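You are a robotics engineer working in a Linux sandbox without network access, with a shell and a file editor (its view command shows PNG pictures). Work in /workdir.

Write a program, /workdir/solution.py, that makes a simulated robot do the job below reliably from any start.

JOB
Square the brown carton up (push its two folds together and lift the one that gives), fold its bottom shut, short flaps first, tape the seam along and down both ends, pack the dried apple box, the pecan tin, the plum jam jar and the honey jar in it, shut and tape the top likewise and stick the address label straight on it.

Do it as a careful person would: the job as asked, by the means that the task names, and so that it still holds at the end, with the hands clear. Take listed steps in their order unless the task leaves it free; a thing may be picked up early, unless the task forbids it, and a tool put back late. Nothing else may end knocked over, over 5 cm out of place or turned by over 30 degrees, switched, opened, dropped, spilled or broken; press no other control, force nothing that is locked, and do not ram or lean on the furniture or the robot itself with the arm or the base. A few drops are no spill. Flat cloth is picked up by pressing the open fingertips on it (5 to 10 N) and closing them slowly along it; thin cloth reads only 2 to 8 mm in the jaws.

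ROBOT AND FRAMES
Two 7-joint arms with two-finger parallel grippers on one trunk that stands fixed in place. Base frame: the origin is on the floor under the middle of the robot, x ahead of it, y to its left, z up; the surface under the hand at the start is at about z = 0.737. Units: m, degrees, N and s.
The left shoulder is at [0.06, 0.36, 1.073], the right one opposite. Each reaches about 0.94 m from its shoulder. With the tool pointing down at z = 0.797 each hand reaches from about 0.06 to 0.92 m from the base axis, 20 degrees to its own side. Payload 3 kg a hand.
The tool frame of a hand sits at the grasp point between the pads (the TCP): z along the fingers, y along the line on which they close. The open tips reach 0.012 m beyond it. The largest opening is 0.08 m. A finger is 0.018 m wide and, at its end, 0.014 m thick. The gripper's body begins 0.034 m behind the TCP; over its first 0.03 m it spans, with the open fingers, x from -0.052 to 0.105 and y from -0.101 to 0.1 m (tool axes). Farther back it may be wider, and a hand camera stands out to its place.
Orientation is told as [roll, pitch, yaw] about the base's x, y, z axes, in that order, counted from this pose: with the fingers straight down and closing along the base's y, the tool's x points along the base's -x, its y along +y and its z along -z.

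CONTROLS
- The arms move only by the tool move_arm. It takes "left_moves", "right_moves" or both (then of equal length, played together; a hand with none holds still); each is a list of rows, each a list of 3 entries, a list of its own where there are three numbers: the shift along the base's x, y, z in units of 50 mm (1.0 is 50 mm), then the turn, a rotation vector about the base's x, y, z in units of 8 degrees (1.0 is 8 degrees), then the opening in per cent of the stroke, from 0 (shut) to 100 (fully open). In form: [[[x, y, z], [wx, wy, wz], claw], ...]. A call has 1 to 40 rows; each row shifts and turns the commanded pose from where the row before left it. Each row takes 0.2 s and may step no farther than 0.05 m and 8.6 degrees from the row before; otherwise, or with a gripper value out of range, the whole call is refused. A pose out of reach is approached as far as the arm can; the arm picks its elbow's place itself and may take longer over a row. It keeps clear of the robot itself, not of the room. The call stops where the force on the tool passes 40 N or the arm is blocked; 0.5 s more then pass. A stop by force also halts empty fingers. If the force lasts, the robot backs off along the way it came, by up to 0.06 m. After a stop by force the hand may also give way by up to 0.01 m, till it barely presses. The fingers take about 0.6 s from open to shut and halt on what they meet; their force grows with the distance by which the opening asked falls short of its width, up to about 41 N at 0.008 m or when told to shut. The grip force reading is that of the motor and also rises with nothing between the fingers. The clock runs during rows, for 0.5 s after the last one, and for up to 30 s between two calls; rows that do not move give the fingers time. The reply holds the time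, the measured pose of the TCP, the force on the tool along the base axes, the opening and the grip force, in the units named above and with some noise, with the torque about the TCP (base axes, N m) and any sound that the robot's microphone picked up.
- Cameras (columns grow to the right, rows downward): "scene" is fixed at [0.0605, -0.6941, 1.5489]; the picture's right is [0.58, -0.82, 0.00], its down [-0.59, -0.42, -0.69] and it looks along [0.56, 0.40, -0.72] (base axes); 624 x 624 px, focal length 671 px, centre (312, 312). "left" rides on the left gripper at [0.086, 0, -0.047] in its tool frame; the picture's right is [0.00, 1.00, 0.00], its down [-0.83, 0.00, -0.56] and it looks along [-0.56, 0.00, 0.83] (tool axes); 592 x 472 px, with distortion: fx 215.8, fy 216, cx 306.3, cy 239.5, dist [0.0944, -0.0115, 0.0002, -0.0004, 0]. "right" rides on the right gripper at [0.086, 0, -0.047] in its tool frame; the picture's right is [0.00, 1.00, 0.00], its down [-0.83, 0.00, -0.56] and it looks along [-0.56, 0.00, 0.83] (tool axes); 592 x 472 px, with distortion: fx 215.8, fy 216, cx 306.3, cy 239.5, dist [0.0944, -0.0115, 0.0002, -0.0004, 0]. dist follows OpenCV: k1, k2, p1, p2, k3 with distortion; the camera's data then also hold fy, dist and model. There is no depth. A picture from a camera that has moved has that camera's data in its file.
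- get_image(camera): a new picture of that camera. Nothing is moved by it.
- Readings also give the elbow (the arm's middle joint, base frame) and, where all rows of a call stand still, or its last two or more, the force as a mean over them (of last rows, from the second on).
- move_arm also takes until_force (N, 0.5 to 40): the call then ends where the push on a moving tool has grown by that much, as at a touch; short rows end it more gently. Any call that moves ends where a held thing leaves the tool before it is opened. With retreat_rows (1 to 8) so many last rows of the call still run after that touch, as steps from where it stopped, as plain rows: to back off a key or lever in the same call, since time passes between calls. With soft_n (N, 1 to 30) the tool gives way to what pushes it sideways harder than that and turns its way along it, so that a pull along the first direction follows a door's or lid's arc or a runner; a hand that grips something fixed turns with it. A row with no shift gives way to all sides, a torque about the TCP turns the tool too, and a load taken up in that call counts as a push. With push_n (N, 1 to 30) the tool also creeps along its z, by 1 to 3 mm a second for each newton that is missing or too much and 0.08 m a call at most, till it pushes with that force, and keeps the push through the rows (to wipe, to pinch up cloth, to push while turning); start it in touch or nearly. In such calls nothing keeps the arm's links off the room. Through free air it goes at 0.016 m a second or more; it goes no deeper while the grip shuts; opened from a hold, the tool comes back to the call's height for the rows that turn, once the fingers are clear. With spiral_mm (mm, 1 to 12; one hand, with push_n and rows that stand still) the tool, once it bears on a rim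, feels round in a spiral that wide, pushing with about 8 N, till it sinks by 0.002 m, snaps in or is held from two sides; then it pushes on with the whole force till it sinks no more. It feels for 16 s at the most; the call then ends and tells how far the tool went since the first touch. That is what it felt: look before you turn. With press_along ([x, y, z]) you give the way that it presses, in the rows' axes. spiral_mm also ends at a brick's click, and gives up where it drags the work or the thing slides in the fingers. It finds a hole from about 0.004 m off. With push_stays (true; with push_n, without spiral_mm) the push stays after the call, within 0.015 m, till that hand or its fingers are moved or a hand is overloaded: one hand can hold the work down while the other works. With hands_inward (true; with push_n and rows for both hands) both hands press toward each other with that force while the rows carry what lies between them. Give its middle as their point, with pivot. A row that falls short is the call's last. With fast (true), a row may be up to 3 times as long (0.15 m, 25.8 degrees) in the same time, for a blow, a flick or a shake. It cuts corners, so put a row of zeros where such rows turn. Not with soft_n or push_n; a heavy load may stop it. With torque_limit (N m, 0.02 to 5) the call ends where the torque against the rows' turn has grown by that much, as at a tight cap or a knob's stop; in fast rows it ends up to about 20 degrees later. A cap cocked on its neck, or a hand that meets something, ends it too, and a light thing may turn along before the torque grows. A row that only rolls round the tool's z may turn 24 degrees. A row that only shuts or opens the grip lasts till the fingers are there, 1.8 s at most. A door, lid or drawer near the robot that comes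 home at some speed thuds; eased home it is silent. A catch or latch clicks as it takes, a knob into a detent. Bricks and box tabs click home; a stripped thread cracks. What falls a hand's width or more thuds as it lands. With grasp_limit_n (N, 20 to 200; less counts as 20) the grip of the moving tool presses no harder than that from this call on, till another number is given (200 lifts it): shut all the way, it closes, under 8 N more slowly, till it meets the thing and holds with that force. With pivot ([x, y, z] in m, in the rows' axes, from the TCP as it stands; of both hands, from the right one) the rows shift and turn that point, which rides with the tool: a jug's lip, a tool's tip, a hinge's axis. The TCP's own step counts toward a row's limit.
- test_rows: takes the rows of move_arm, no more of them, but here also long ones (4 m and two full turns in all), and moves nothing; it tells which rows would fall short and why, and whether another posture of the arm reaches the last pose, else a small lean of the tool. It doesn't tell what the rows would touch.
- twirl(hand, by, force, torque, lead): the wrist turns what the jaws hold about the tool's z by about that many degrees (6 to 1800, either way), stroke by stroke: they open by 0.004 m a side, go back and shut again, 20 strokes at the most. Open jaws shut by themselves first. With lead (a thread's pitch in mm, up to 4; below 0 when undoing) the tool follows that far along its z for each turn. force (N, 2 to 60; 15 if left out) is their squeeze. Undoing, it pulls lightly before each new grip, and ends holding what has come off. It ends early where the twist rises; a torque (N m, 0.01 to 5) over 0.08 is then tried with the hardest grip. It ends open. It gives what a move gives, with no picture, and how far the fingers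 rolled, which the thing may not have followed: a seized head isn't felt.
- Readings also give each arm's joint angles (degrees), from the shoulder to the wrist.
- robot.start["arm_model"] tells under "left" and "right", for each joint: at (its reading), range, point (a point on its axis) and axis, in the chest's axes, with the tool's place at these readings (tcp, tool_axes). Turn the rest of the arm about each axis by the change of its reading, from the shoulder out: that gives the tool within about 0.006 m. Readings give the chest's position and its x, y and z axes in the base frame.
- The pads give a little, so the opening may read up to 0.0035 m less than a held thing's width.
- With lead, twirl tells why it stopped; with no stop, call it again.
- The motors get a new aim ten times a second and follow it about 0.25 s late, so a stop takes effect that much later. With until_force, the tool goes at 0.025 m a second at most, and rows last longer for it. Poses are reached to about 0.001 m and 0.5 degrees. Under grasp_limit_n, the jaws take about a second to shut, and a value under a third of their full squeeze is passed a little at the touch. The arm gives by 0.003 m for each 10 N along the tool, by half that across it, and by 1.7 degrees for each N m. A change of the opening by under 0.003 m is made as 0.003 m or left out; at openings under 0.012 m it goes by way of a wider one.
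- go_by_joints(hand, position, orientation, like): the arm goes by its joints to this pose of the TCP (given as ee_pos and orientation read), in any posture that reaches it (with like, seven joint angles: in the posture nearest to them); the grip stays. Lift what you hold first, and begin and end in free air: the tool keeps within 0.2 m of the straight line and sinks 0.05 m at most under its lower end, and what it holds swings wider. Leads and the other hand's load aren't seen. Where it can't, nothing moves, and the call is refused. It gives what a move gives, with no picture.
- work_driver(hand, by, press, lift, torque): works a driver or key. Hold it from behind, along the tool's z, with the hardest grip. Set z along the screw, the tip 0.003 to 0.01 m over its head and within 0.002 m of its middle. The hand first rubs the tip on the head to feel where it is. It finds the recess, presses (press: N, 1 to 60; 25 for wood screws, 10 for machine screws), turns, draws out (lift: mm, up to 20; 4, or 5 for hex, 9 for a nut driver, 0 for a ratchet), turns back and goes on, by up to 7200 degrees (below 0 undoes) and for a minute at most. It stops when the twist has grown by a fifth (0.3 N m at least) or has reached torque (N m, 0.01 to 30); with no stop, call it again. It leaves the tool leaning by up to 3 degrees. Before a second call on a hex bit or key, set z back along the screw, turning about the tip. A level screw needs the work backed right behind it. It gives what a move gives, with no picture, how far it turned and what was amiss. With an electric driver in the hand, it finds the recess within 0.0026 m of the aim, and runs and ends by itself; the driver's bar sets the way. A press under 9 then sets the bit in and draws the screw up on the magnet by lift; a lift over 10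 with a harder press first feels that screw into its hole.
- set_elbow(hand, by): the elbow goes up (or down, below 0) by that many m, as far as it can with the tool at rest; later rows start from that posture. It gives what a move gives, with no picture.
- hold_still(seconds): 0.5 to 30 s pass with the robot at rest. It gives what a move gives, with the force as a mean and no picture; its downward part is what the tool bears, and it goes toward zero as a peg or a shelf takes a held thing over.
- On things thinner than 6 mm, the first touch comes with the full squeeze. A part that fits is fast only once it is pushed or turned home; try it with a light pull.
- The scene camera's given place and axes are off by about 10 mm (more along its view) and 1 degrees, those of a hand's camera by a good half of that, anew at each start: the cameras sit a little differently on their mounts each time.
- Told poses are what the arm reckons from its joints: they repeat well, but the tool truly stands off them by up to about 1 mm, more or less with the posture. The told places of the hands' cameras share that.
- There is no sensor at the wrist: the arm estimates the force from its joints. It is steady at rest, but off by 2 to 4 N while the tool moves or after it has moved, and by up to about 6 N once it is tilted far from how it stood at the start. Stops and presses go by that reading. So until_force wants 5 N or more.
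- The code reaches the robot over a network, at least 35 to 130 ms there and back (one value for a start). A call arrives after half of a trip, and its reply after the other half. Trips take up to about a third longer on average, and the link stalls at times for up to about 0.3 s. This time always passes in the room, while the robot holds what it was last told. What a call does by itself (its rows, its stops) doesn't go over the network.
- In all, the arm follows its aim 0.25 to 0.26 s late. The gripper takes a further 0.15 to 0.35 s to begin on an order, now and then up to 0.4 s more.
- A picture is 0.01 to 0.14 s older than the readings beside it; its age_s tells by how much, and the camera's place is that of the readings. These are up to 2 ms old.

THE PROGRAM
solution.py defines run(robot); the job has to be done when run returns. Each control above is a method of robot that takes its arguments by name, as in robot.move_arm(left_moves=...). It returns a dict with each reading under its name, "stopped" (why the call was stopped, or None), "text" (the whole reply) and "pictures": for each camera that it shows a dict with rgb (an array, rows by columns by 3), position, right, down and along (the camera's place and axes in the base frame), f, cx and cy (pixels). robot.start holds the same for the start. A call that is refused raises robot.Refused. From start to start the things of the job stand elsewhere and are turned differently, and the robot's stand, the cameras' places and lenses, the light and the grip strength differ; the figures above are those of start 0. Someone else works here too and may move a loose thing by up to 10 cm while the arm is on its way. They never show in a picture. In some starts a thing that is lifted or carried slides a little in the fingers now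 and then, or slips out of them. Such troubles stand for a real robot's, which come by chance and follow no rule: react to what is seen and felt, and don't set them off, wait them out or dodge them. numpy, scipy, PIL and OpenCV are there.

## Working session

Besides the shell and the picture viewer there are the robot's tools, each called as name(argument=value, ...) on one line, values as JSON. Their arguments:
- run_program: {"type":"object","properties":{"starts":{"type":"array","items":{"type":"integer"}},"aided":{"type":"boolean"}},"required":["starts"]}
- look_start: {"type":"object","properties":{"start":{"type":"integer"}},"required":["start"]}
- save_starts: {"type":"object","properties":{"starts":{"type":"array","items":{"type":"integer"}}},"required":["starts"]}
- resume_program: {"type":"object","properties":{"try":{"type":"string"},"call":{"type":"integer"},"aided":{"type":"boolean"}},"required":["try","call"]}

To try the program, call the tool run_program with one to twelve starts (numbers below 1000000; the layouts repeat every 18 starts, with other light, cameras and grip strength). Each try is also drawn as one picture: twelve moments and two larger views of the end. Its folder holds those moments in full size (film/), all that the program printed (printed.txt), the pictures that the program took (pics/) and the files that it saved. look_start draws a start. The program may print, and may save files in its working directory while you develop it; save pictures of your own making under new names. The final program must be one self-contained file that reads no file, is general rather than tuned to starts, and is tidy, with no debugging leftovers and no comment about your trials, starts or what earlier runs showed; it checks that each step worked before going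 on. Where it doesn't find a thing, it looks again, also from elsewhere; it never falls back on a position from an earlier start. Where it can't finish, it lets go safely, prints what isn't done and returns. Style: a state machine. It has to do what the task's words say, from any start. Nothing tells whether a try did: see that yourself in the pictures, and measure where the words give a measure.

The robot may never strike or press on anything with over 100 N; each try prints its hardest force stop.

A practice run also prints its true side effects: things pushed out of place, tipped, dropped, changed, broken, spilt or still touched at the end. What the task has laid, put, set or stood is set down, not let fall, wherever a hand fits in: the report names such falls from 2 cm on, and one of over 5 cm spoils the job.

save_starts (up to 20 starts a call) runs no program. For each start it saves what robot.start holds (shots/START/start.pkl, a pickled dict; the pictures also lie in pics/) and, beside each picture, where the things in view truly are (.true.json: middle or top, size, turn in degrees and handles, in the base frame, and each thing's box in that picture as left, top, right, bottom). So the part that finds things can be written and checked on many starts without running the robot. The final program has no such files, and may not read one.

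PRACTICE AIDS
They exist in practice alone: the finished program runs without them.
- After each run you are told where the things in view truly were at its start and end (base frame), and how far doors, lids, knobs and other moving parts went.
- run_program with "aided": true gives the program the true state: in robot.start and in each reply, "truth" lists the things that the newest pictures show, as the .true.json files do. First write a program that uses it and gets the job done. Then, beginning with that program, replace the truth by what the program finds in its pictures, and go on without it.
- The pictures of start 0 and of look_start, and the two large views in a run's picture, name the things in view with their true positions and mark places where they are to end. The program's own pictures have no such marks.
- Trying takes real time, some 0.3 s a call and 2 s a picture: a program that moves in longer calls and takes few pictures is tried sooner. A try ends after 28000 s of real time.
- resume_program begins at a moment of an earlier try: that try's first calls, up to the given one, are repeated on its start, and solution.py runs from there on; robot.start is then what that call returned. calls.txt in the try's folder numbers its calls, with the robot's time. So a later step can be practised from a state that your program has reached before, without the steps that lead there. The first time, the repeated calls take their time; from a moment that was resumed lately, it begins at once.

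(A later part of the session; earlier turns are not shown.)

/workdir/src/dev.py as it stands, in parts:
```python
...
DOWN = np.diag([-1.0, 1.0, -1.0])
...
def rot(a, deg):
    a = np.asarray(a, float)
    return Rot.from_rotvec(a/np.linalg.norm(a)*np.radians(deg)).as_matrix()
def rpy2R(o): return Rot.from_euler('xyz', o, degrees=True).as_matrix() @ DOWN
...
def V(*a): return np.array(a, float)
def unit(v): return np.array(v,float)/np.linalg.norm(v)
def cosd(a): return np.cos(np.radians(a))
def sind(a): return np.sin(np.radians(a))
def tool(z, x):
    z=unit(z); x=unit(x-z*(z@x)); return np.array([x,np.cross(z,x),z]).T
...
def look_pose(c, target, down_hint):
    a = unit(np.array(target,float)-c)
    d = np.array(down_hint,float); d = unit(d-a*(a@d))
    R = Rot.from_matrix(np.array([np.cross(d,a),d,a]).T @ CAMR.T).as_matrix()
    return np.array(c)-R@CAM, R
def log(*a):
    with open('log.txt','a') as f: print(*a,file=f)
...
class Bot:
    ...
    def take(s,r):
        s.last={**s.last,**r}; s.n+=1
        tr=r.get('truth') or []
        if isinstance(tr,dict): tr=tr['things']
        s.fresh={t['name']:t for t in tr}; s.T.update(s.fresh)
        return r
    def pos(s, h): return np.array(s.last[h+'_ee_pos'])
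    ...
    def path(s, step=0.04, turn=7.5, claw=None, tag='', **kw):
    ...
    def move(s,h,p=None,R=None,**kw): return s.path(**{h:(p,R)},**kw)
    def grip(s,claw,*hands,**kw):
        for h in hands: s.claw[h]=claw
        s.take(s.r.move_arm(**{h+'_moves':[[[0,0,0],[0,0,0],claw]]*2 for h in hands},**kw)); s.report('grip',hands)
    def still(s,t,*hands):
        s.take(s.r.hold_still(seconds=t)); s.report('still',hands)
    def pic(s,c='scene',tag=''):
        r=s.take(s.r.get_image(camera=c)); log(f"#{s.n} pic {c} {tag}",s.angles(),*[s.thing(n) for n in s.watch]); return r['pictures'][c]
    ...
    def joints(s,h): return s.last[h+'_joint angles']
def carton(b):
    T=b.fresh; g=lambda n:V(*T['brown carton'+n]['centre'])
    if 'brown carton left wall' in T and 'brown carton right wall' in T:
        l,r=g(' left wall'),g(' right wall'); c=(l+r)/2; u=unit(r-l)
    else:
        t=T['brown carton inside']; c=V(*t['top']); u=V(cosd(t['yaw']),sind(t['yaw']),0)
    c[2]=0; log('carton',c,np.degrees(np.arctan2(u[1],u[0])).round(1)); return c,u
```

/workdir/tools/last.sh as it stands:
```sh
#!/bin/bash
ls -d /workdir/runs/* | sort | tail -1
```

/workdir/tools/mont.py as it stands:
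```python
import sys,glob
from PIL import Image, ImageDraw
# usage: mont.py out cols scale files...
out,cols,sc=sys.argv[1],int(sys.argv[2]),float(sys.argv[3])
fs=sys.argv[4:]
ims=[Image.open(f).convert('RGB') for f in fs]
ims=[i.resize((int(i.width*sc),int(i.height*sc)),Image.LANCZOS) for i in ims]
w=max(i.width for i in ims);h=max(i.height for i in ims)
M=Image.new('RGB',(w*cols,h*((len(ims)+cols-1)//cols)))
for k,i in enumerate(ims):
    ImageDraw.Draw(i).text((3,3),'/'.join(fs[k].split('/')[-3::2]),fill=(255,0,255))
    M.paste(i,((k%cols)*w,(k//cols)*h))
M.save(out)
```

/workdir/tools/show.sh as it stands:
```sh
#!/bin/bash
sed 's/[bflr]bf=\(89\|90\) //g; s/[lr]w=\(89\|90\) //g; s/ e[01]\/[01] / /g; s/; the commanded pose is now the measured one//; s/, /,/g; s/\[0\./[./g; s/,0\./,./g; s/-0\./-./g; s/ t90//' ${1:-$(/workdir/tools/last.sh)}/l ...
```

View /workdir/view/m.png

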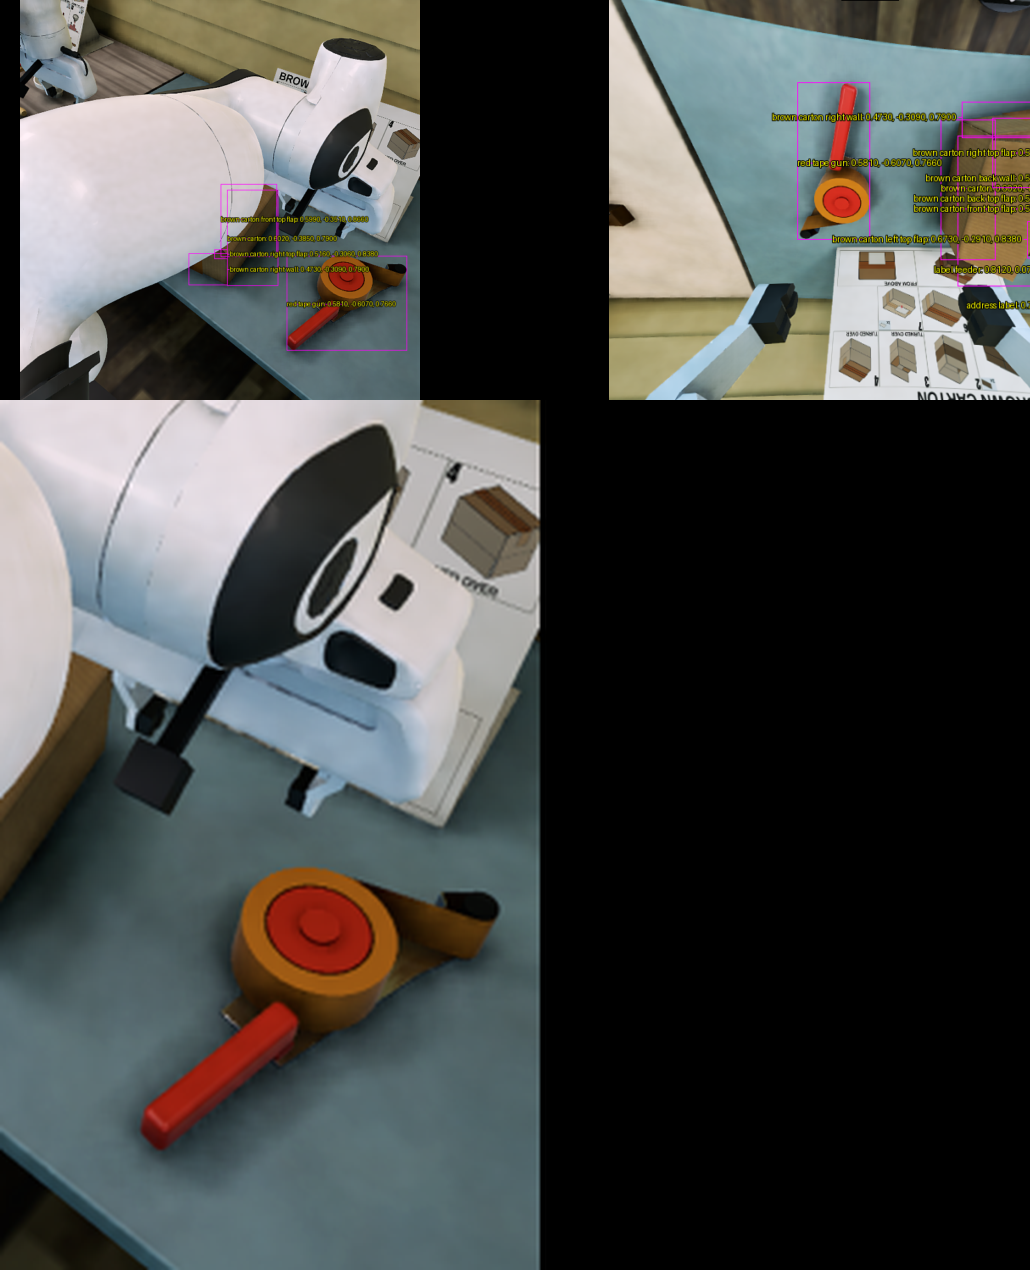

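```bash
cd /workdir; cat > exp/e24.py <<'E'
def run(robot):
    b=Bot(robot); z0=0.737; b.watch=['brown carton','dried apple box','pecan tin','honey jar','plum jam jar']
    def home(h,p,like=[0,-4,0,128,0,55,0]):
        b.take(robot.go_by_joints(hand=h,position=list(p),orientation=[0,0,0],like=like)); log(b.joints(h))
    def where():
        b.pic(); C,u=carton(b); u=u*np.sign(u[0]); C[2]=z0+0.103; return C,u,np.cross(Z,u)
    home('right',(0.5,-0.4,1.08)); home('left',(0.5,0.1,1.08)); b.pic('left'); b.pic(); b.watch=['brown carton']
    log([ (n,t['centre'],t['pivot']) for n,t in b.T.items() if 'top flap' in n])
    b.move('right',*look_pose(V(0.72,-0.36,0.98),V(0.88,-0.36,0.84),-Z)); b.pic('right'); home('right',(0.5,-0.5,1.08))
    b.verbose=True
    t=b.T['red tape gun']; c=V(*t['centre']); gx=V(cosd(t['yaw']),sind(t['yaw']),0); gy=np.cross(Z,gx)
    Rg=tool(-Z,-gx); pg=c-0.052*gx-0.0175*gy
    b.path(right=[(pg+Z*0.2,Rg),(pg+Z*0.02,Rg),(pg,Rg)],claw=60)
    b.grip(0,'right',grasp_limit_n=200); b.move('right',pg+Z*0.03,step=0.01); b.move('right',pg+Z*0.25,step=0.02)
    C,u,f=where()
    r=V(-0.1935,-0.033,0)
    def gun(x,z,e):
        R=tool(f,-u*cosd(e)+Z*sind(e)); return (C+u*x+Z*z-R@r,R)
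    b.path(right=gun(0.16,0.1,100),step=0.03,turn=6); b.pic('right')
    RL=rot(Z,-45)@rot(f,-45)@tool(-Z,u)
    RL=tool(unit(u-f)*sind(50)-Z*cosd(50),Z)
    b.path(left=[(V(0.5,-0.05,1.05),rpy2R([0,0,-100])),(V(0.5,-0.1,1.05),rpy2R([0,0,-200])),(C-u*0.05+Z*0.1,RL)],claw=100,turn=8.4); log(b.joints('left')); b.move('left',C-u*0.05+Z*0.016,RL,step=0.01)
    b.path(left=[(None,None)]*8,push_n=25,push_stays=True,press_along=[0,0,-1]); b.pic('left')
    b.path(right=gun(0.15,-0.055,105),step=0.02)
    b.path(right=[gun(0.138,-0.055,105),gun(0.126,-0.055,105)],step=0.005)
    b.path(right=[gun(0.126,0,105)]+[gun(0.124+0.006*cosd(a),0.009*sind(a),105) for a in (20,45,70,90)],step=0.008)
    b.path(right=gun(0.02,0.009,100),step=0.012); b.pic('left')
    b.move('left',b.pos('left')+Z*0.04)
    RL=tool(-f*sind(55)-Z*cosd(55),Z)
    b.move('left',C+f*0.07+Z*0.05,RL);  log(b.joints('left')); b.move('left',C+f*0.07+Z*0.012,RL,step=0.01)
    b.path(left=[(None,None)]*8,push_n=20,push_stays=True,press_along=[0,0,-1])
    b.path(right=[gun(x,0.009,e) for x,e in zip(np.linspace(0.02,-0.12,12),np.linspace(100,30,12))],step=0.025)
    b.path(right=[gun(-0.124-0.009*sind(a),0.009*cosd(a),30) for a in (20,45,70,90)]+[gun(-0.133,-0.055,30)],step=0.008); log(b.joints('right'))
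    for e in (40,45,50,55):
        b.path(right=[gun(-0.134,-0.055,e-2),gun(-0.134,-0.055,e)],tag=str(e))
        if 'snap' in b.last['text']: break
    b.path(right=[gun(-0.16,-0.055,e),gun(-0.18,0.07,e)],step=0.015)
    b.move('left',b.pos('left')+Z*0.15)
    b.path(right=[(pg+Z*0.28,Rg),(pg+Z*0.02,Rg)]); b.move('right',pg,Rg,step=0.005); b.grip(60,'right'); b.move('right',pg+Z*0.25)
    home('right',(0.5,-0.4,1.08)); home('left',(0.5,0.1,1.08)); b.watch=['address label']; b.pic()
    t=b.T['address label']; c=V(*t['centre']); a=V(-sind(t['yaw']),cosd(t['yaw']),0); n=np.cross(Z,a)
    R=tool(a*sind(50)-Z*cosd(50),n); g=c-a*0.057
    b.move('left',g-R[:,2]*0.06,R,claw=40); b.pic('left'); b.pic()
E
cat src/dev.py exp/e24.py > solution.py
```

```text
(no output)
```

resume_program(try="036_start0", call=357, aided=true)

```text
start 0: the program ran to its end; ended at 855 s after 42 calls; force stops 0; side effects: none; picture: runs/037_start0/film.png
truly, at the start (base frame, m): brown carton middle [0.626, -0.223, 0.739], turned -100.0 degrees; dried apple box middle [0.572, 0.027, 0.754], turned -103.0 degrees; brown carton inside top [0.582, -0.215, 0.826], turned -100.0 degrees; pecan tin middle [0.679, 0.162, 0.752], turned -87.0 degrees; plum jam jar middle [0.661, 0.063, 0.766], turned 106.0 degrees; honey jar middle [0.492, 0.071, 0.766], turned 81.0 degrees; address label middle [0.788, 0.063, 0.812], turned -72.0 degrees; brown carton back wall middle [0.596, -0.39, 0.749], turned to 178.0 degrees (shut 90.0, open 0.0); brown carton back bottom flap middle [0.503, -0.374, 0.749], turned to 0.0 degrees (shut 90.0, open 0.0); brown carton right wall middle [0.59, -0.425, 0.742], turned to 2.0 degrees (shut 90.0, open 0.0); brown carton right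 bottom flap middle [0.501, -0.409, 0.742], turned to -0.0 degrees (shut 90.0, open 0.0); brown carton back top flap middle [0.688, -0.407, 0.749], turned to 0.0 degrees (shut 90.0, open 0.0); brown carton front bottom flap middle [0.533, -0.207, 0.739], turned to 0.0 degrees (shut 90.0, open 0.0); brown carton left wall middle [0.632, -0.189, 0.746], turned to 2.0 degrees (shut 90.0, open 0.0); brown carton right top flap middle [0.678, -0.441, 0.742], turned to -0.0 degrees (shut 90.0, open 0.0); brown carton left bottom flap middle [0.543, -0.173, 0.746], turned to 0.0 degrees (shut 90.0, open 0.0)
truly, at the end (base frame, m): brown carton middle [0.602, -0.385, 0.79], turned -175.0 degrees; address label middle [0.788, 0.063, 0.812], turned -72.0 degrees; label feeder middle [0.812, 0.071, 0.775], turned -72.0 degrees; brown carton right top flap middle [0.516, -0.306, 0.836], turned to 90.0 degrees (shut 90.0, open 0.0); brown carton front top flap middle [0.598, -0.342, 0.84], turned to 90.3 degrees (shut 90.0, open 0.0); brown carton back wall middle [0.586, -0.212, 0.79], turned to 90.1 degrees (shut 90.0, open 0.0); brown carton back top flap middle [0.59, -0.255, 0.84], turned to 90.3 degrees (shut 90.0, open 0.0); brown carton right wall middle [0.473, -0.309, 0.79], turned to 89.9 degrees (shut 90.0, open 0.0); brown carton left top flap middle [0.673, -0.291, 0.836], turned to 90.0 degrees (shut 90.0, open 0.0); red tape gun middle [0.581, -0.609, 0.766], turned -16.0 degrees
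truly, parts that move: brown carton back wall turns from 90 (shut) to 0 (open) degrees: 178 at the start, 90.1 to 178 on the way, 90.1 at the end; brown carton back bottom flap turns from 90 (shut) to 0 (open) degrees: 0 at the start, 0 to 90.3 on the way, 90 at the end; brown carton right wall turns from 90 (shut) to 0 (open) degrees: 2 at the start, 2 to 89.9 on the way, 89.9 at the end; brown carton right bottom flap turns from 90 (shut) to 0 (open) degrees: -0 at the start, -0 to 90 on the way, 89.8 at the end; brown carton back top flap turns from 90 (shut) to 0 (open) degrees: 0 at the start, -14.8 to 90.3 on the way, 90.3 at the end; brown carton front bottom flap turns from 90 (shut) to 0 (open) degrees: 0 at the start, 0 to 90.2 on the way, 90 at the end; brown carton left wall turns from 90 (shut) to 0 (open) degrees: 2 at the start, 2 to 89.9 on the way, 89.9 at the end; brown carton right top flap turns from 90 (shut) to 0 (open) degrees: -0 at the start, -0.1 to 132.2 on the way, 90 at the end
```

```bash
cd /workdir; tools/show.sh | grep -v ' grip '; ls $(tools/last.sh)/pics/*.png
```

```text
[-7.0,-18.6,1.7,137.4,.6,61.1,-5.7]
[8.8,-7.0,21.1,124.9,3.0,61.7,28.3]
#3 pic left  btf=53 ftf=53 ltf=87 rtf=87 carton:[.602,-.385,.79] y-175    
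#4 pic scene  btf=53 ftf=53 ltf=87 rtf=87 carton:[.602,-.385,.79] y-175   jar:[.592,-.26,.769] y131 t0 
[('brown carton front top flap',[.599,-.351,.866],[.602,-.385,.84]),('brown carton right top flap',[.516,-.306,.838],[.473,-.31,.836]),('brown carton back top flap',[.589,-.246,.866],[.586,-.212,.84]),('brown carton left
#5  R 738,-363,903 o-49,78,122 F-.5,-2.4,.6 w80.1 e23/13 right hand out of reach,approached as far as the arm can: row 23 (row 23: joint 5 at its end (1 is at the shoulder); short by 0.011 m and 6.0 degrees)
#6 pic right  btf=53 ftf=66 ltf=88 rtf=88 carton:[.602,-.385,.79] y-175
[-6.3,-15.3,-10.6,133.7,-3.3,61.5,-15.3]
#8  R 526,-610,766 o0,0,-16 F-1.1,-.9,-.3 w47.9  btf=53 ftf=53 ltf=87 rtf=87 carton:[.602,-.385,.79] y-175
#10  R 526,-609,796 o0,0,-16 F1.1,-.9,-3.7 w22.1  btf=53 ftf=53 ltf=87 rtf=87 carton:[.602,-.385,.79] y-175
#11  R 526,-609,1016 o0,0,-16 F0.3,.5,-5.8 w22.1  btf=53 ftf=53 ltf=87 rtf=87 carton:[.602,-.385,.79] y-175
#12 pic scene  btf=53 ftf=53 ltf=87 rtf=87 carton:[.602,-.385,.79] y-175
carton [ 0.5945 -.298   0.    ] -174.8
#13  R 821,-277,1124 o-88,80,-173 F2.1,-1.5,-6.2 w22.1 e2/0  btf=53 ftf=53 ltf=87 rtf=87 carton:[.602,-.385,.79] y-175
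#14 pic right  btf=53 ftf=53 ltf=87 rtf=87 carton:[.602,-.385,.79] y-175
#15  L 545,-302,940 o0,50,140 F-.3,-2.3,.3 w80.1  btf=53 ftf=53 ltf=87 rtf=87 carton:[.602,-.385,.79] y-175
[42.7,46.5,10.1,81.5,-81.2,12.3,-98.4]
#16  L 545,-303,860 o0,50,140 F-.1,-4.0,8.9 w80.1 e4/0  btf=87 ftf=86 ltf=89 rtf=89 carton:[.602,-.385,.79] y-175
#17  L 545,-305,857 o0,51,140 F0.3,-3.7,25.1 w80.1 e4/1  btf=90 ftf=90 ltf=90 rtf=90 carton:[.602,-.385,.79] y-175
#18 pic left  btf=90 ftf=90 ltf=90 rtf=90 carton:[.602,-.385,.79] y-175
#19  R 825,-277,964 o-91,75,-176 F3.1,.1,-5.7 w22.1  btf=90 ftf=90 ltf=90 rtf=90 carton:[.602,-.385,.79] y-175
#20  R 804,-278,964 o-89,77,-174 F9.1,-.2,-5.3 w22.1 e2/2 heard: rip btf=90 ftf=90 ltf=90 rtf=90 carton:[.602,-.385,.79] y-175
#21  R 800,-280,1028 o-90,74,-175 F9.6,.8,-3.0 w22.1 heard: snap,rip,rip btf=90 ftf=90 ltf=90 rtf=90 carton:[.602,-.385,.79] y-175
#22  R 678,-290,1035 o-91,78,-175 F4.8,.6,4.9 w22.1 e3/3 heard: rip,rip btf=90 ftf=90 ltf=90 rtf=90 carton:[.602,-.385,.79] y-175
#23 pic left  btf=90 ftf=90 ltf=90 rtf=90 carton:[.602,-.385,.79] y-175
#24  L 544,-302,881 o1,50,140 F-.2,-2.9,-.6 w80.1 e16/1  btf=90 ftf=90 ltf=90 rtf=90 carton:[.602,-.385,.79] y-175
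#25  L 588,-228,890 o-0,55,95 F-.8,-2.8,-.5 w80.1  btf=90 ftf=90 ltf=90 rtf=90 carton:[.602,-.385,.79] y-175
[-7.2,85.1,68.8,87.9,-65.4,14.9,-201.5]
#26  L 588,-228,856 o-0,55,95 F-.3,-2.5,9.4 w80.1 e4/0  btf=90 ftf=90 ltf=90 rtf=90 carton:[.602,-.385,.79] y-175
#27  L 589,-228,856 o0,56,95 F-1.2,-2.6,18.6 w80.1  btf=90 ftf=90 ltf=90 rtf=90 carton:[.602,-.385,.79] y-175
#28  R 325,-323,972 o90,28,5 F4.2,-.1,-.3 w21.8 e2/2 heard: rip,rip,rip,rip btf=90 ftf=90 ltf=90 rtf=90 carton:[.602,-.385,.79] y-175
#29  R 311,-323,909 o90,31,5 F2.8,.4,-4.0 w22.1 e2/1  btf=90 ftf=90 ltf=90 rtf=90 carton:[.602,-.385,.79] y-175
[-31.8,14.4,-1.7,155.2,52.1,96.8,-51.0]
#30 40 R 334,-322,935 o90,40,6 F-1.1,1.2,-6.1 w22.1 heard: snap,rip btf=90 ftf=90 ltf=90 rtf=90 carton:[.602,-.385,.79] y-175
#31  R 290,-326,1060 o90,40,5 F2.5,.6,-8.1 w22.1 heard: snap btf=90 ftf=90 ltf=90 rtf=90 carton:[.602,-.385,.79] y-175
#32  L 588,-228,996 o-0,55,95 F-1.0,-1.5,.4 w80.1 e11/1  btf=90 ftf=90 ltf=90 rtf=90 carton:[.602,-.385,.79] y-175
#33  R 525,-609,786 o0,-0,-16 F1.6,-.1,-5.5 w22.1  btf=90 ftf=90 ltf=90 rtf=90 carton:[.602,-.385,.79] y-175
#34  R 526,-610,766 o0,-0,-16 F-3.1,.2,-3.7 w22.1  btf=90 ftf=90 ltf=90 rtf=90 carton:[.602,-.385,.79] y-175
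#36  R 526,-609,1016 o0,-0,-16 F-.6,-1.0,-1.9 w47.9  btf=90 ftf=90 ltf=90 rtf=90 carton:[.602,-.385,.79] y-175
[-7.3,-18.6,2.1,137.2,.5,61.4,-5.7]
[4.2,-7.4,25.6,125.1,3.5,61.5,27.8]
#39 pic scene  btf=90 ftf=90 ltf=90 rtf=90 label:[.788,.063,.812] y-72 t0
#40  L 690,32,851 o50,0,-72 F1.2,-2.1,3.0 w31.4  btf=90 ftf=90 ltf=90 rtf=90 label:[.788,.063,.812] y-72 t0
#41 pic left  btf=90 ftf=90 ltf=90 rtf=90 label:[.788,.063,.812] y-72 t0
#42 pic scene  btf=90 ftf=90 ltf=90 rtf=90 label:[.788,.063,.812] y-72 t0
/workdir/runs/037_start0/pics/419_scene.png
/workdir/runs/037_start0/pics/422_left.png
/workdir/runs/037_start0/pics/423_scene.png
/workdir/runs/037_start0/pics/425_right.png
/workdir/runs/037_start0/pics/431_scene.png
/workdir/runs/037_start0/pics/433_right.png
/workdir/runs/037_start0/pics/437_left.png
/workdir/runs/037_start0/pics/442_left.png
/workdir/runs/037_start0/pics/459_scene.png
/workdir/runs/037_start0/pics/461_left.png
/workdir/runs/037_start0/pics/462_scene.png
```

```bash
cd /workdir; P=runs/037_start0/pics; python tools/mont.py view/m.png 3 1 $P/425_right.png $P/433_right.png $P/442_left.png $P/459_scene.png $P/461_left.png $P/462_scene.png
```

```text
(no output)
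```

View /workdir/view/m.png

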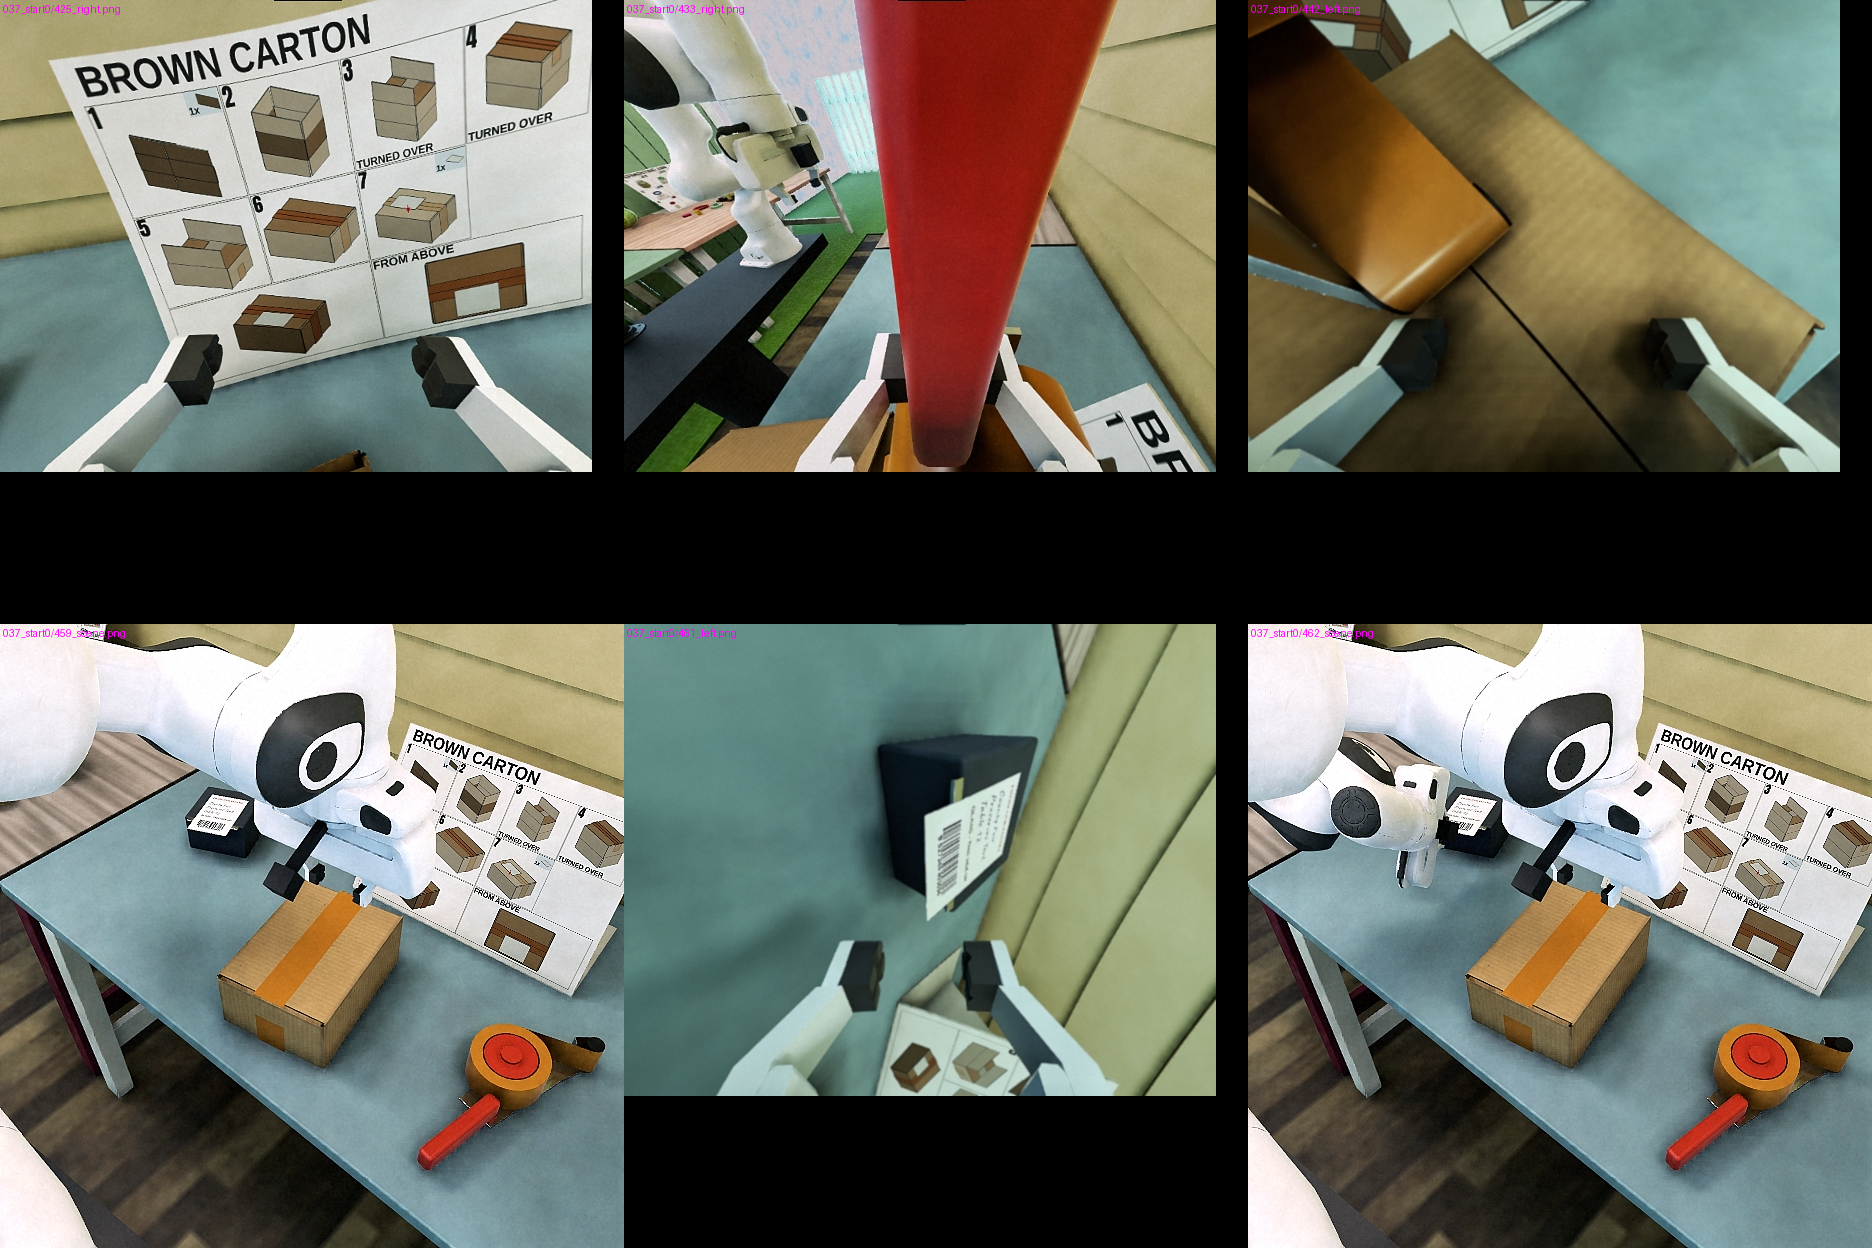

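```bash
cd /workdir; tools/show.sh runs/027_start0 | grep ' R ' | cut -c1-100;  tools/show.sh runs/028_start0 | grep ' R ' | cut -c1-100
cat > exp/e25.py <<'E'
def run(robot):
    b=Bot(robot); z0=0.737; b.watch=['address label']; b.verbose=True; b.angles=lambda:''
    b.pic(); C,u=carton(b); u=u*np.sign(u[0]); C[2]=z0+0.105; f=np.cross(Z,u)
    b.move('right',C+u*0.2+Z*0.16,tool(-Z,unit(u-f))); b.pic('right')
    b.move('right',C-u*0.17+Z*0.08,DOWN); b.pic('right'); b.move('right',V(0.4,-0.55,1.1))
    t=b.T['address label']; c=V(*t['centre']); a=V(-sind(t['yaw']),cosd(t['yaw']),0); n=np.cross(Z,a)
    R=tool(a*sind(52)-Z*cosd(52),n); g=c-a*0.050
    b.move('left',g-a*0.04,R,claw=50); b.move('left',g,R,step=0.01); b.pic('left')
    b.grip(0,'left',grasp_limit_n=20); b.still(0.5,'left'); b.pic('left')
    b.move('left',g-a*0.01+Z*0.02,R,step=0.005); b.pic('left')
    b.move('left',g-a*0.03+Z*0.05,R,step=0.01)
    b.move('left',g-a*0.08+Z*0.11,R,step=0.01); b.pic('left'); b.pic()
    R=tool(u*sind(70)-Z*cosd(70),f); g=C+f*0.044-u*0.05
    b.move('left',g+Z*0.13,R,step=0.02); b.pic('left'); b.pic()
E
cat src/dev.py exp/e25.py > solution.py
```

```text
#2  R 803,-261,1055 o-90,75,-180 F2.7,.4,-6.8 w22.1  ltf=1 carton:[.572,-.351,.874] y0
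#3  R 791,-262,1054 o-90,75,-180 F3.9,2.1,-5.0 w22.1  ltf=1 carton:[.572,-.351,.874] y0
#4  R 787,-262,1054 o-90,75,-179 F3.0,-.8,-4.5 w22.1  ltf=1 carton:[.572,-.351,.874] y0
#5  R 784,-262,1055 o-90,76,-180 F6.5,.1,-5.9 w22.1 heard: rip ltf=1 carton:[.572,-.351,.874] y0
#6  R 780,-262,1054 o-90,76,-180 F8.7,.7,-4.1 w22.4  ltf=1 carton:[.572,-.351,.874] y0
#8  R 779,-262,1064 o-90,75,-180 F7.9,-1.0,-8.4 w22.7  ltf=1 carton:[.572,-.351,.874] y0
#9  R 779,-263,1084 o-91,75,180 F9.1,.1,-8.6 w22.7 heard: rip ltf=1 carton:[.572,-.351,.874] y0
#10  R 779,-263,1105 o-89,75,-179 F7.4,1.0,-5.6 w22.7 heard: rip ltf=1 carton:[.572,-.351,.874] y0
#12  R 777,-261,1114 o-89,74,-179 F6.2,.7,-3.9 w22.1 e2/1 heard: rip ltf=1 carton:[.572,-.351,.874] 
#14  R 763,-262,1114 o-90,74,-179 F5.2,.8,4.0 w22.1  ltf=1 carton:[.572,-.351,.874] y0
#15  R 744,-262,1116 o-90,75,-179 F5.0,-.8,8.1 w22.1 e2/0 heard: rip ltf=1 carton:[.572,-.351,.874] 
#16  R 724,-263,1115 o-90,75,-180 F7.2,.8,11.5 w22.1 e2/0 heard: rip ltf=1 carton:[.572,-.351,.874] 
#2  R 657,-263,1120 o-92,80,179 F5.7,.6,12.6 w22.4 heard: rip,rip ftf=1 ltf=1 carton:[.572,-.351,.87
#9  R 281,-268,1027 o90,18,0 F5.7,-.5,.7 w21.8 e6/3 heard: rip,rip,rip,rip ftf=1 ltf=1 carton:[.572,
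#10  R 270,-266,1024 o90,22,1 F-.2,-.1,-4.2 w22.1 e2/2 heard: rip ftf=1 ltf=1 carton:[.572,-.351,.87
#11  R 267,-267,1004 o90,21,0 F-5.4,-1.8,-5.3 w22.1 e2/1 heard: rip ftf=1 ltf=1 carton:[.572,-.351,.
#12  R 267,-266,968 o90,20,1 F-4.7,1.3,-5.0 w22.1  ftf=1 ltf=1 carton:[.573,-.351,.874] y1
#14 30 R 287,-267,996 o90,30,1 F-5.0,-.8,-7.3 w22.1  ftf=1 ltf=1 carton:[.573,-.351,.874] y1
#15 40 R 312,-266,1022 o90,40,0 F-3.2,-.8,-6.5 w22.1  ftf=1 ltf=1 carton:[.573,-.351,.874] y1
#16 50 R 339,-266,1040 o90,50,0 F-2.4,1.1,-5.2 w22.1 heard: snap ftf=1 ltf=1 carton:[.573,-.351,.874
#17 55 R 352,-266,1049 o90,55,0 F-3.9,-1.8,-8.4 w22.1  ftf=1 ltf=1 carton:[.573,-.35,.874] y1
#18 60 R 368,-265,1056 o91,60,1 F-8.9,-.8,1.5 w22.1 e2/0  ltf=1 carton:[.577,-.349,.874] y1
#19 65 R 385,-266,1061 o91,65,1 F-10.2,.0,2.3 w22.1  ltf=1 carton:[.584,-.349,.874] y1
#20 70 R 401,-266,1066 o90,70,1 F-13.3,-1.1,12.2 w23.2 e2/0  ltf=1 carton:[.584,-.348,.874] y1
#21 80 R 437,-265,1073 o90,80,0 F-14.7,-.8,29.0 w25.2 e5/0  ltf=1 carton:[.584,-.348,.874] y1
#23  R 412,-265,1062 o89,79,-0 F-5.3,.1,12.9 w22.7 e5/1  ltf=1 carton:[.584,-.348,.874] y1
#24  R 382,-267,1168 o88,79,-1 F2.2,.2,-6.9 w22.1 e5/1  ltf=1 carton:[.584,-.349,.874] y1
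#26  R 449,-550,1101 o-0,0,-0 F0.0,.8,-5.3 w22.1  ltf=1 carton:[.584,-.349,.874] y1
```

resume_program(try="037_start0", call=399, aided=true)

```text
start 0: the program ran to its end; ended at 885 s after 21 calls; force stops 0; side effects: pp label is still touched; picture: runs/038_start0/film.png
truly, at the start (base frame, m): brown carton middle [0.626, -0.223, 0.739], turned -100.0 degrees; dried apple box middle [0.572, 0.027, 0.754], turned -103.0 degrees; brown carton inside top [0.582, -0.215, 0.826], turned -100.0 degrees; pecan tin middle [0.679, 0.162, 0.752], turned -87.0 degrees; plum jam jar middle [0.661, 0.063, 0.766], turned 106.0 degrees; honey jar middle [0.492, 0.071, 0.766], turned 81.0 degrees; address label middle [0.788, 0.063, 0.812], turned -72.0 degrees; brown carton back wall middle [0.596, -0.39, 0.749], turned to 178.0 degrees (shut 90.0, open 0.0); brown carton back bottom flap middle [0.503, -0.374, 0.749], turned to 0.0 degrees (shut 90.0, open 0.0); brown carton right wall middle [0.59, -0.425, 0.742], turned to 2.0 degrees (shut 90.0, open 0.0); brown carton right bottom flap middle [0.501, -0.409, 0.742], turned to -0.0 degrees (shut 90.0, open 0.0); brown carton back top flap middle [0.688, -0.407, 0.749], turned to 0.0 degrees (shut 90.0, open 0.0); brown carton front bottom flap middle [0.533, -0.207, 0.739], turned to 0.0 degrees (shut 90.0, open 0.0); brown carton left wall middle [0.632, -0.189, 0.746], turned to 2.0 degrees (shut 90.0, open 0.0); brown carton right top flap middle [0.678, -0.441, 0.742], turned to -0.0 degrees (shut 90.0, open 0.0); brown carton left bottom flap middle [0.543, -0.173, 0.746], turned to 0.0 degrees (shut 90.0, open 0.0)
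truly, at the end (base frame, m): brown carton middle [0.461, -0.398, 0.79], turned -174.0 degrees; address label middle [0.482, -0.226, 0.935], turned -83.0 degrees; brown carton back top flap middle [0.449, -0.268, 0.84], turned to 90.3 degrees (shut 90.0, open 0.0); brown carton right top flap middle [0.375, -0.319, 0.836], turned to 90.0 degrees (shut 90.0, open 0.0); brown carton left top flap middle [0.531, -0.304, 0.836], turned to 90.0 degrees (shut 90.0, open 0.0); brown carton back wall middle [0.444, -0.225, 0.79], turned to 90.1 degrees (shut 90.0, open 0.0); brown carton front top flap middle [0.457, -0.355, 0.84], turned to 90.3 degrees (shut 90.0, open 0.0); brown carton right wall middle [0.332, -0.323, 0.79], turned to 89.9 degrees (shut 90.0, open 0.0); brown carton left wall middle [0.574, -0.3, 0.79], turned to 89.9 degrees (shut 90.0, open 0.0); red tape gun middle [0.586, -0.61, 0.766], turned -16.0 degrees
truly, parts that move: brown carton back wall turns from 90 (shut) to 0 (open) degrees: 178 at the start, 90.1 to 178 on the way, 90.1 at the end; brown carton back bottom flap turns from 90 (shut) to 0 (open) degrees: 0 at the start, 0 to 90 on the way, 90 at the end; brown carton right wall turns from 90 (shut) to 0 (open) degrees: 2 at the start, 2 to 89.9 on the way, 89.9 at the end; brown carton right bottom flap turns from 90 (shut) to 0 (open) degrees: -0 at the start, -0 to -0 on the way, -0 at the end; brown carton back top flap turns from 90 (shut) to 0 (open) degrees: 0 at the start, 0 to 90.3 on the way, 90.3 at the end; brown carton front bottom flap turns from 90 (shut) to 0 (open) degrees: 0 at the start, 0 to 0 on the way, 0 at the end; brown carton left wall turns from 90 (shut) to 0 (open) degrees: 2 at the start, 2 to 89.9 on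 the way, 89.9 at the end; brown carton right top flap turns from 90 (shut) to 0 (open) degrees: -0 at the start, -0 to 90.1 on the way, 90 at the end
```

```bash
cd /workdir; tools/show.sh ; python tools/mont.py view/m.png 4 0.8 $(ls $(tools/last.sh)/pics/*.png | tail -9)
```

```text
#1 pic scene   label:[.788,.063,.812] y-72 t0
carton [ 0.453  -.3115  0.    ] -174.6
#2  R 652,-292,1002 o-0,-0,141 F-.7,-.4,-1.8 w47.9   label:[.788,.063,.812] y-72 t0
#3 pic right   label:[.788,.063,.812] y-72 t0
#4  R 305,-326,927 o0,0,7 F0.3,-.9,-2.5 w47.9 e21/7 right hand out of reach,approached as far as the arm can: row 19 (row 19: joint 2,4 at its end (1 is at the shoulder); short by 0.022 m and 7.0 degrees)  label:[.788,.0
#5 pic right   label:[.788,.063,.812] y-72 t0
#6  R 400,-548,1101 o0,1,7 F-2.1,.3,.0 w47.9 e2/0   label:[.788,.063,.812] y-72 t0
#7  L 702,35,812 o52,0,-72 F0.5,-2.3,1.7 w39.5   label:[.788,.063,.812] y-72 t0
#8  L 741,49,813 o52,0,-72 F0.1,-3.2,1.1 w39.5   label:[.788,.063,.812] y-72 t0
#9 pic left   label:[.788,.063,.812] y-72 t0
#10 grip L 740,47,819 o53,-0,-72 F-1.5,.1,12.8 w10.1   label:[.788,.063,.815] y-72 t0
#11 still L 740,47,819 o53,0,-72 F-3.3,-.2,13.3 w10.1   label:[.788,.063,.815] y-72 t0
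#12 pic left   label:[.788,.063,.815] y-72 t0
#13  L 735,46,834 o52,-0,-72 F6.5,-.1,14.7 w0.3 e5/0   label:[.776,.06,.836] y-72 t40
#14 pic left   label:[.776,.06,.836] y-72 t40
#15  L 708,37,854 o51,1,-72 F1.7,-2.6,1.1 w0.3 e9/1   label:[.755,.053,.834] y-72 t21
#16  L 665,23,922 o52,0,-72 F-.4,-1.8,1.0 w0.3   label:[.699,.035,.882] y-72 t50
#17 pic left   label:[.699,.035,.882] y-72 t50
#18 pic scene   label:[.699,.035,.882] y-72 t50
#19  L 437,-232,966 o68,-0,-83 F0.7,-2.8,.2 w0.3 e56/3 left hand out of reach,approached as far as the arm can: row 19 (row 19: the arm would meet the other arm; short by 0.018 m and 1.0 degrees)  label:[.482,-.226,.935]
#20 pic left   label:[.482,-.226,.935] y-83 t36
#21 pic scene   label:[.482,-.226,.935] y-83 t36
```

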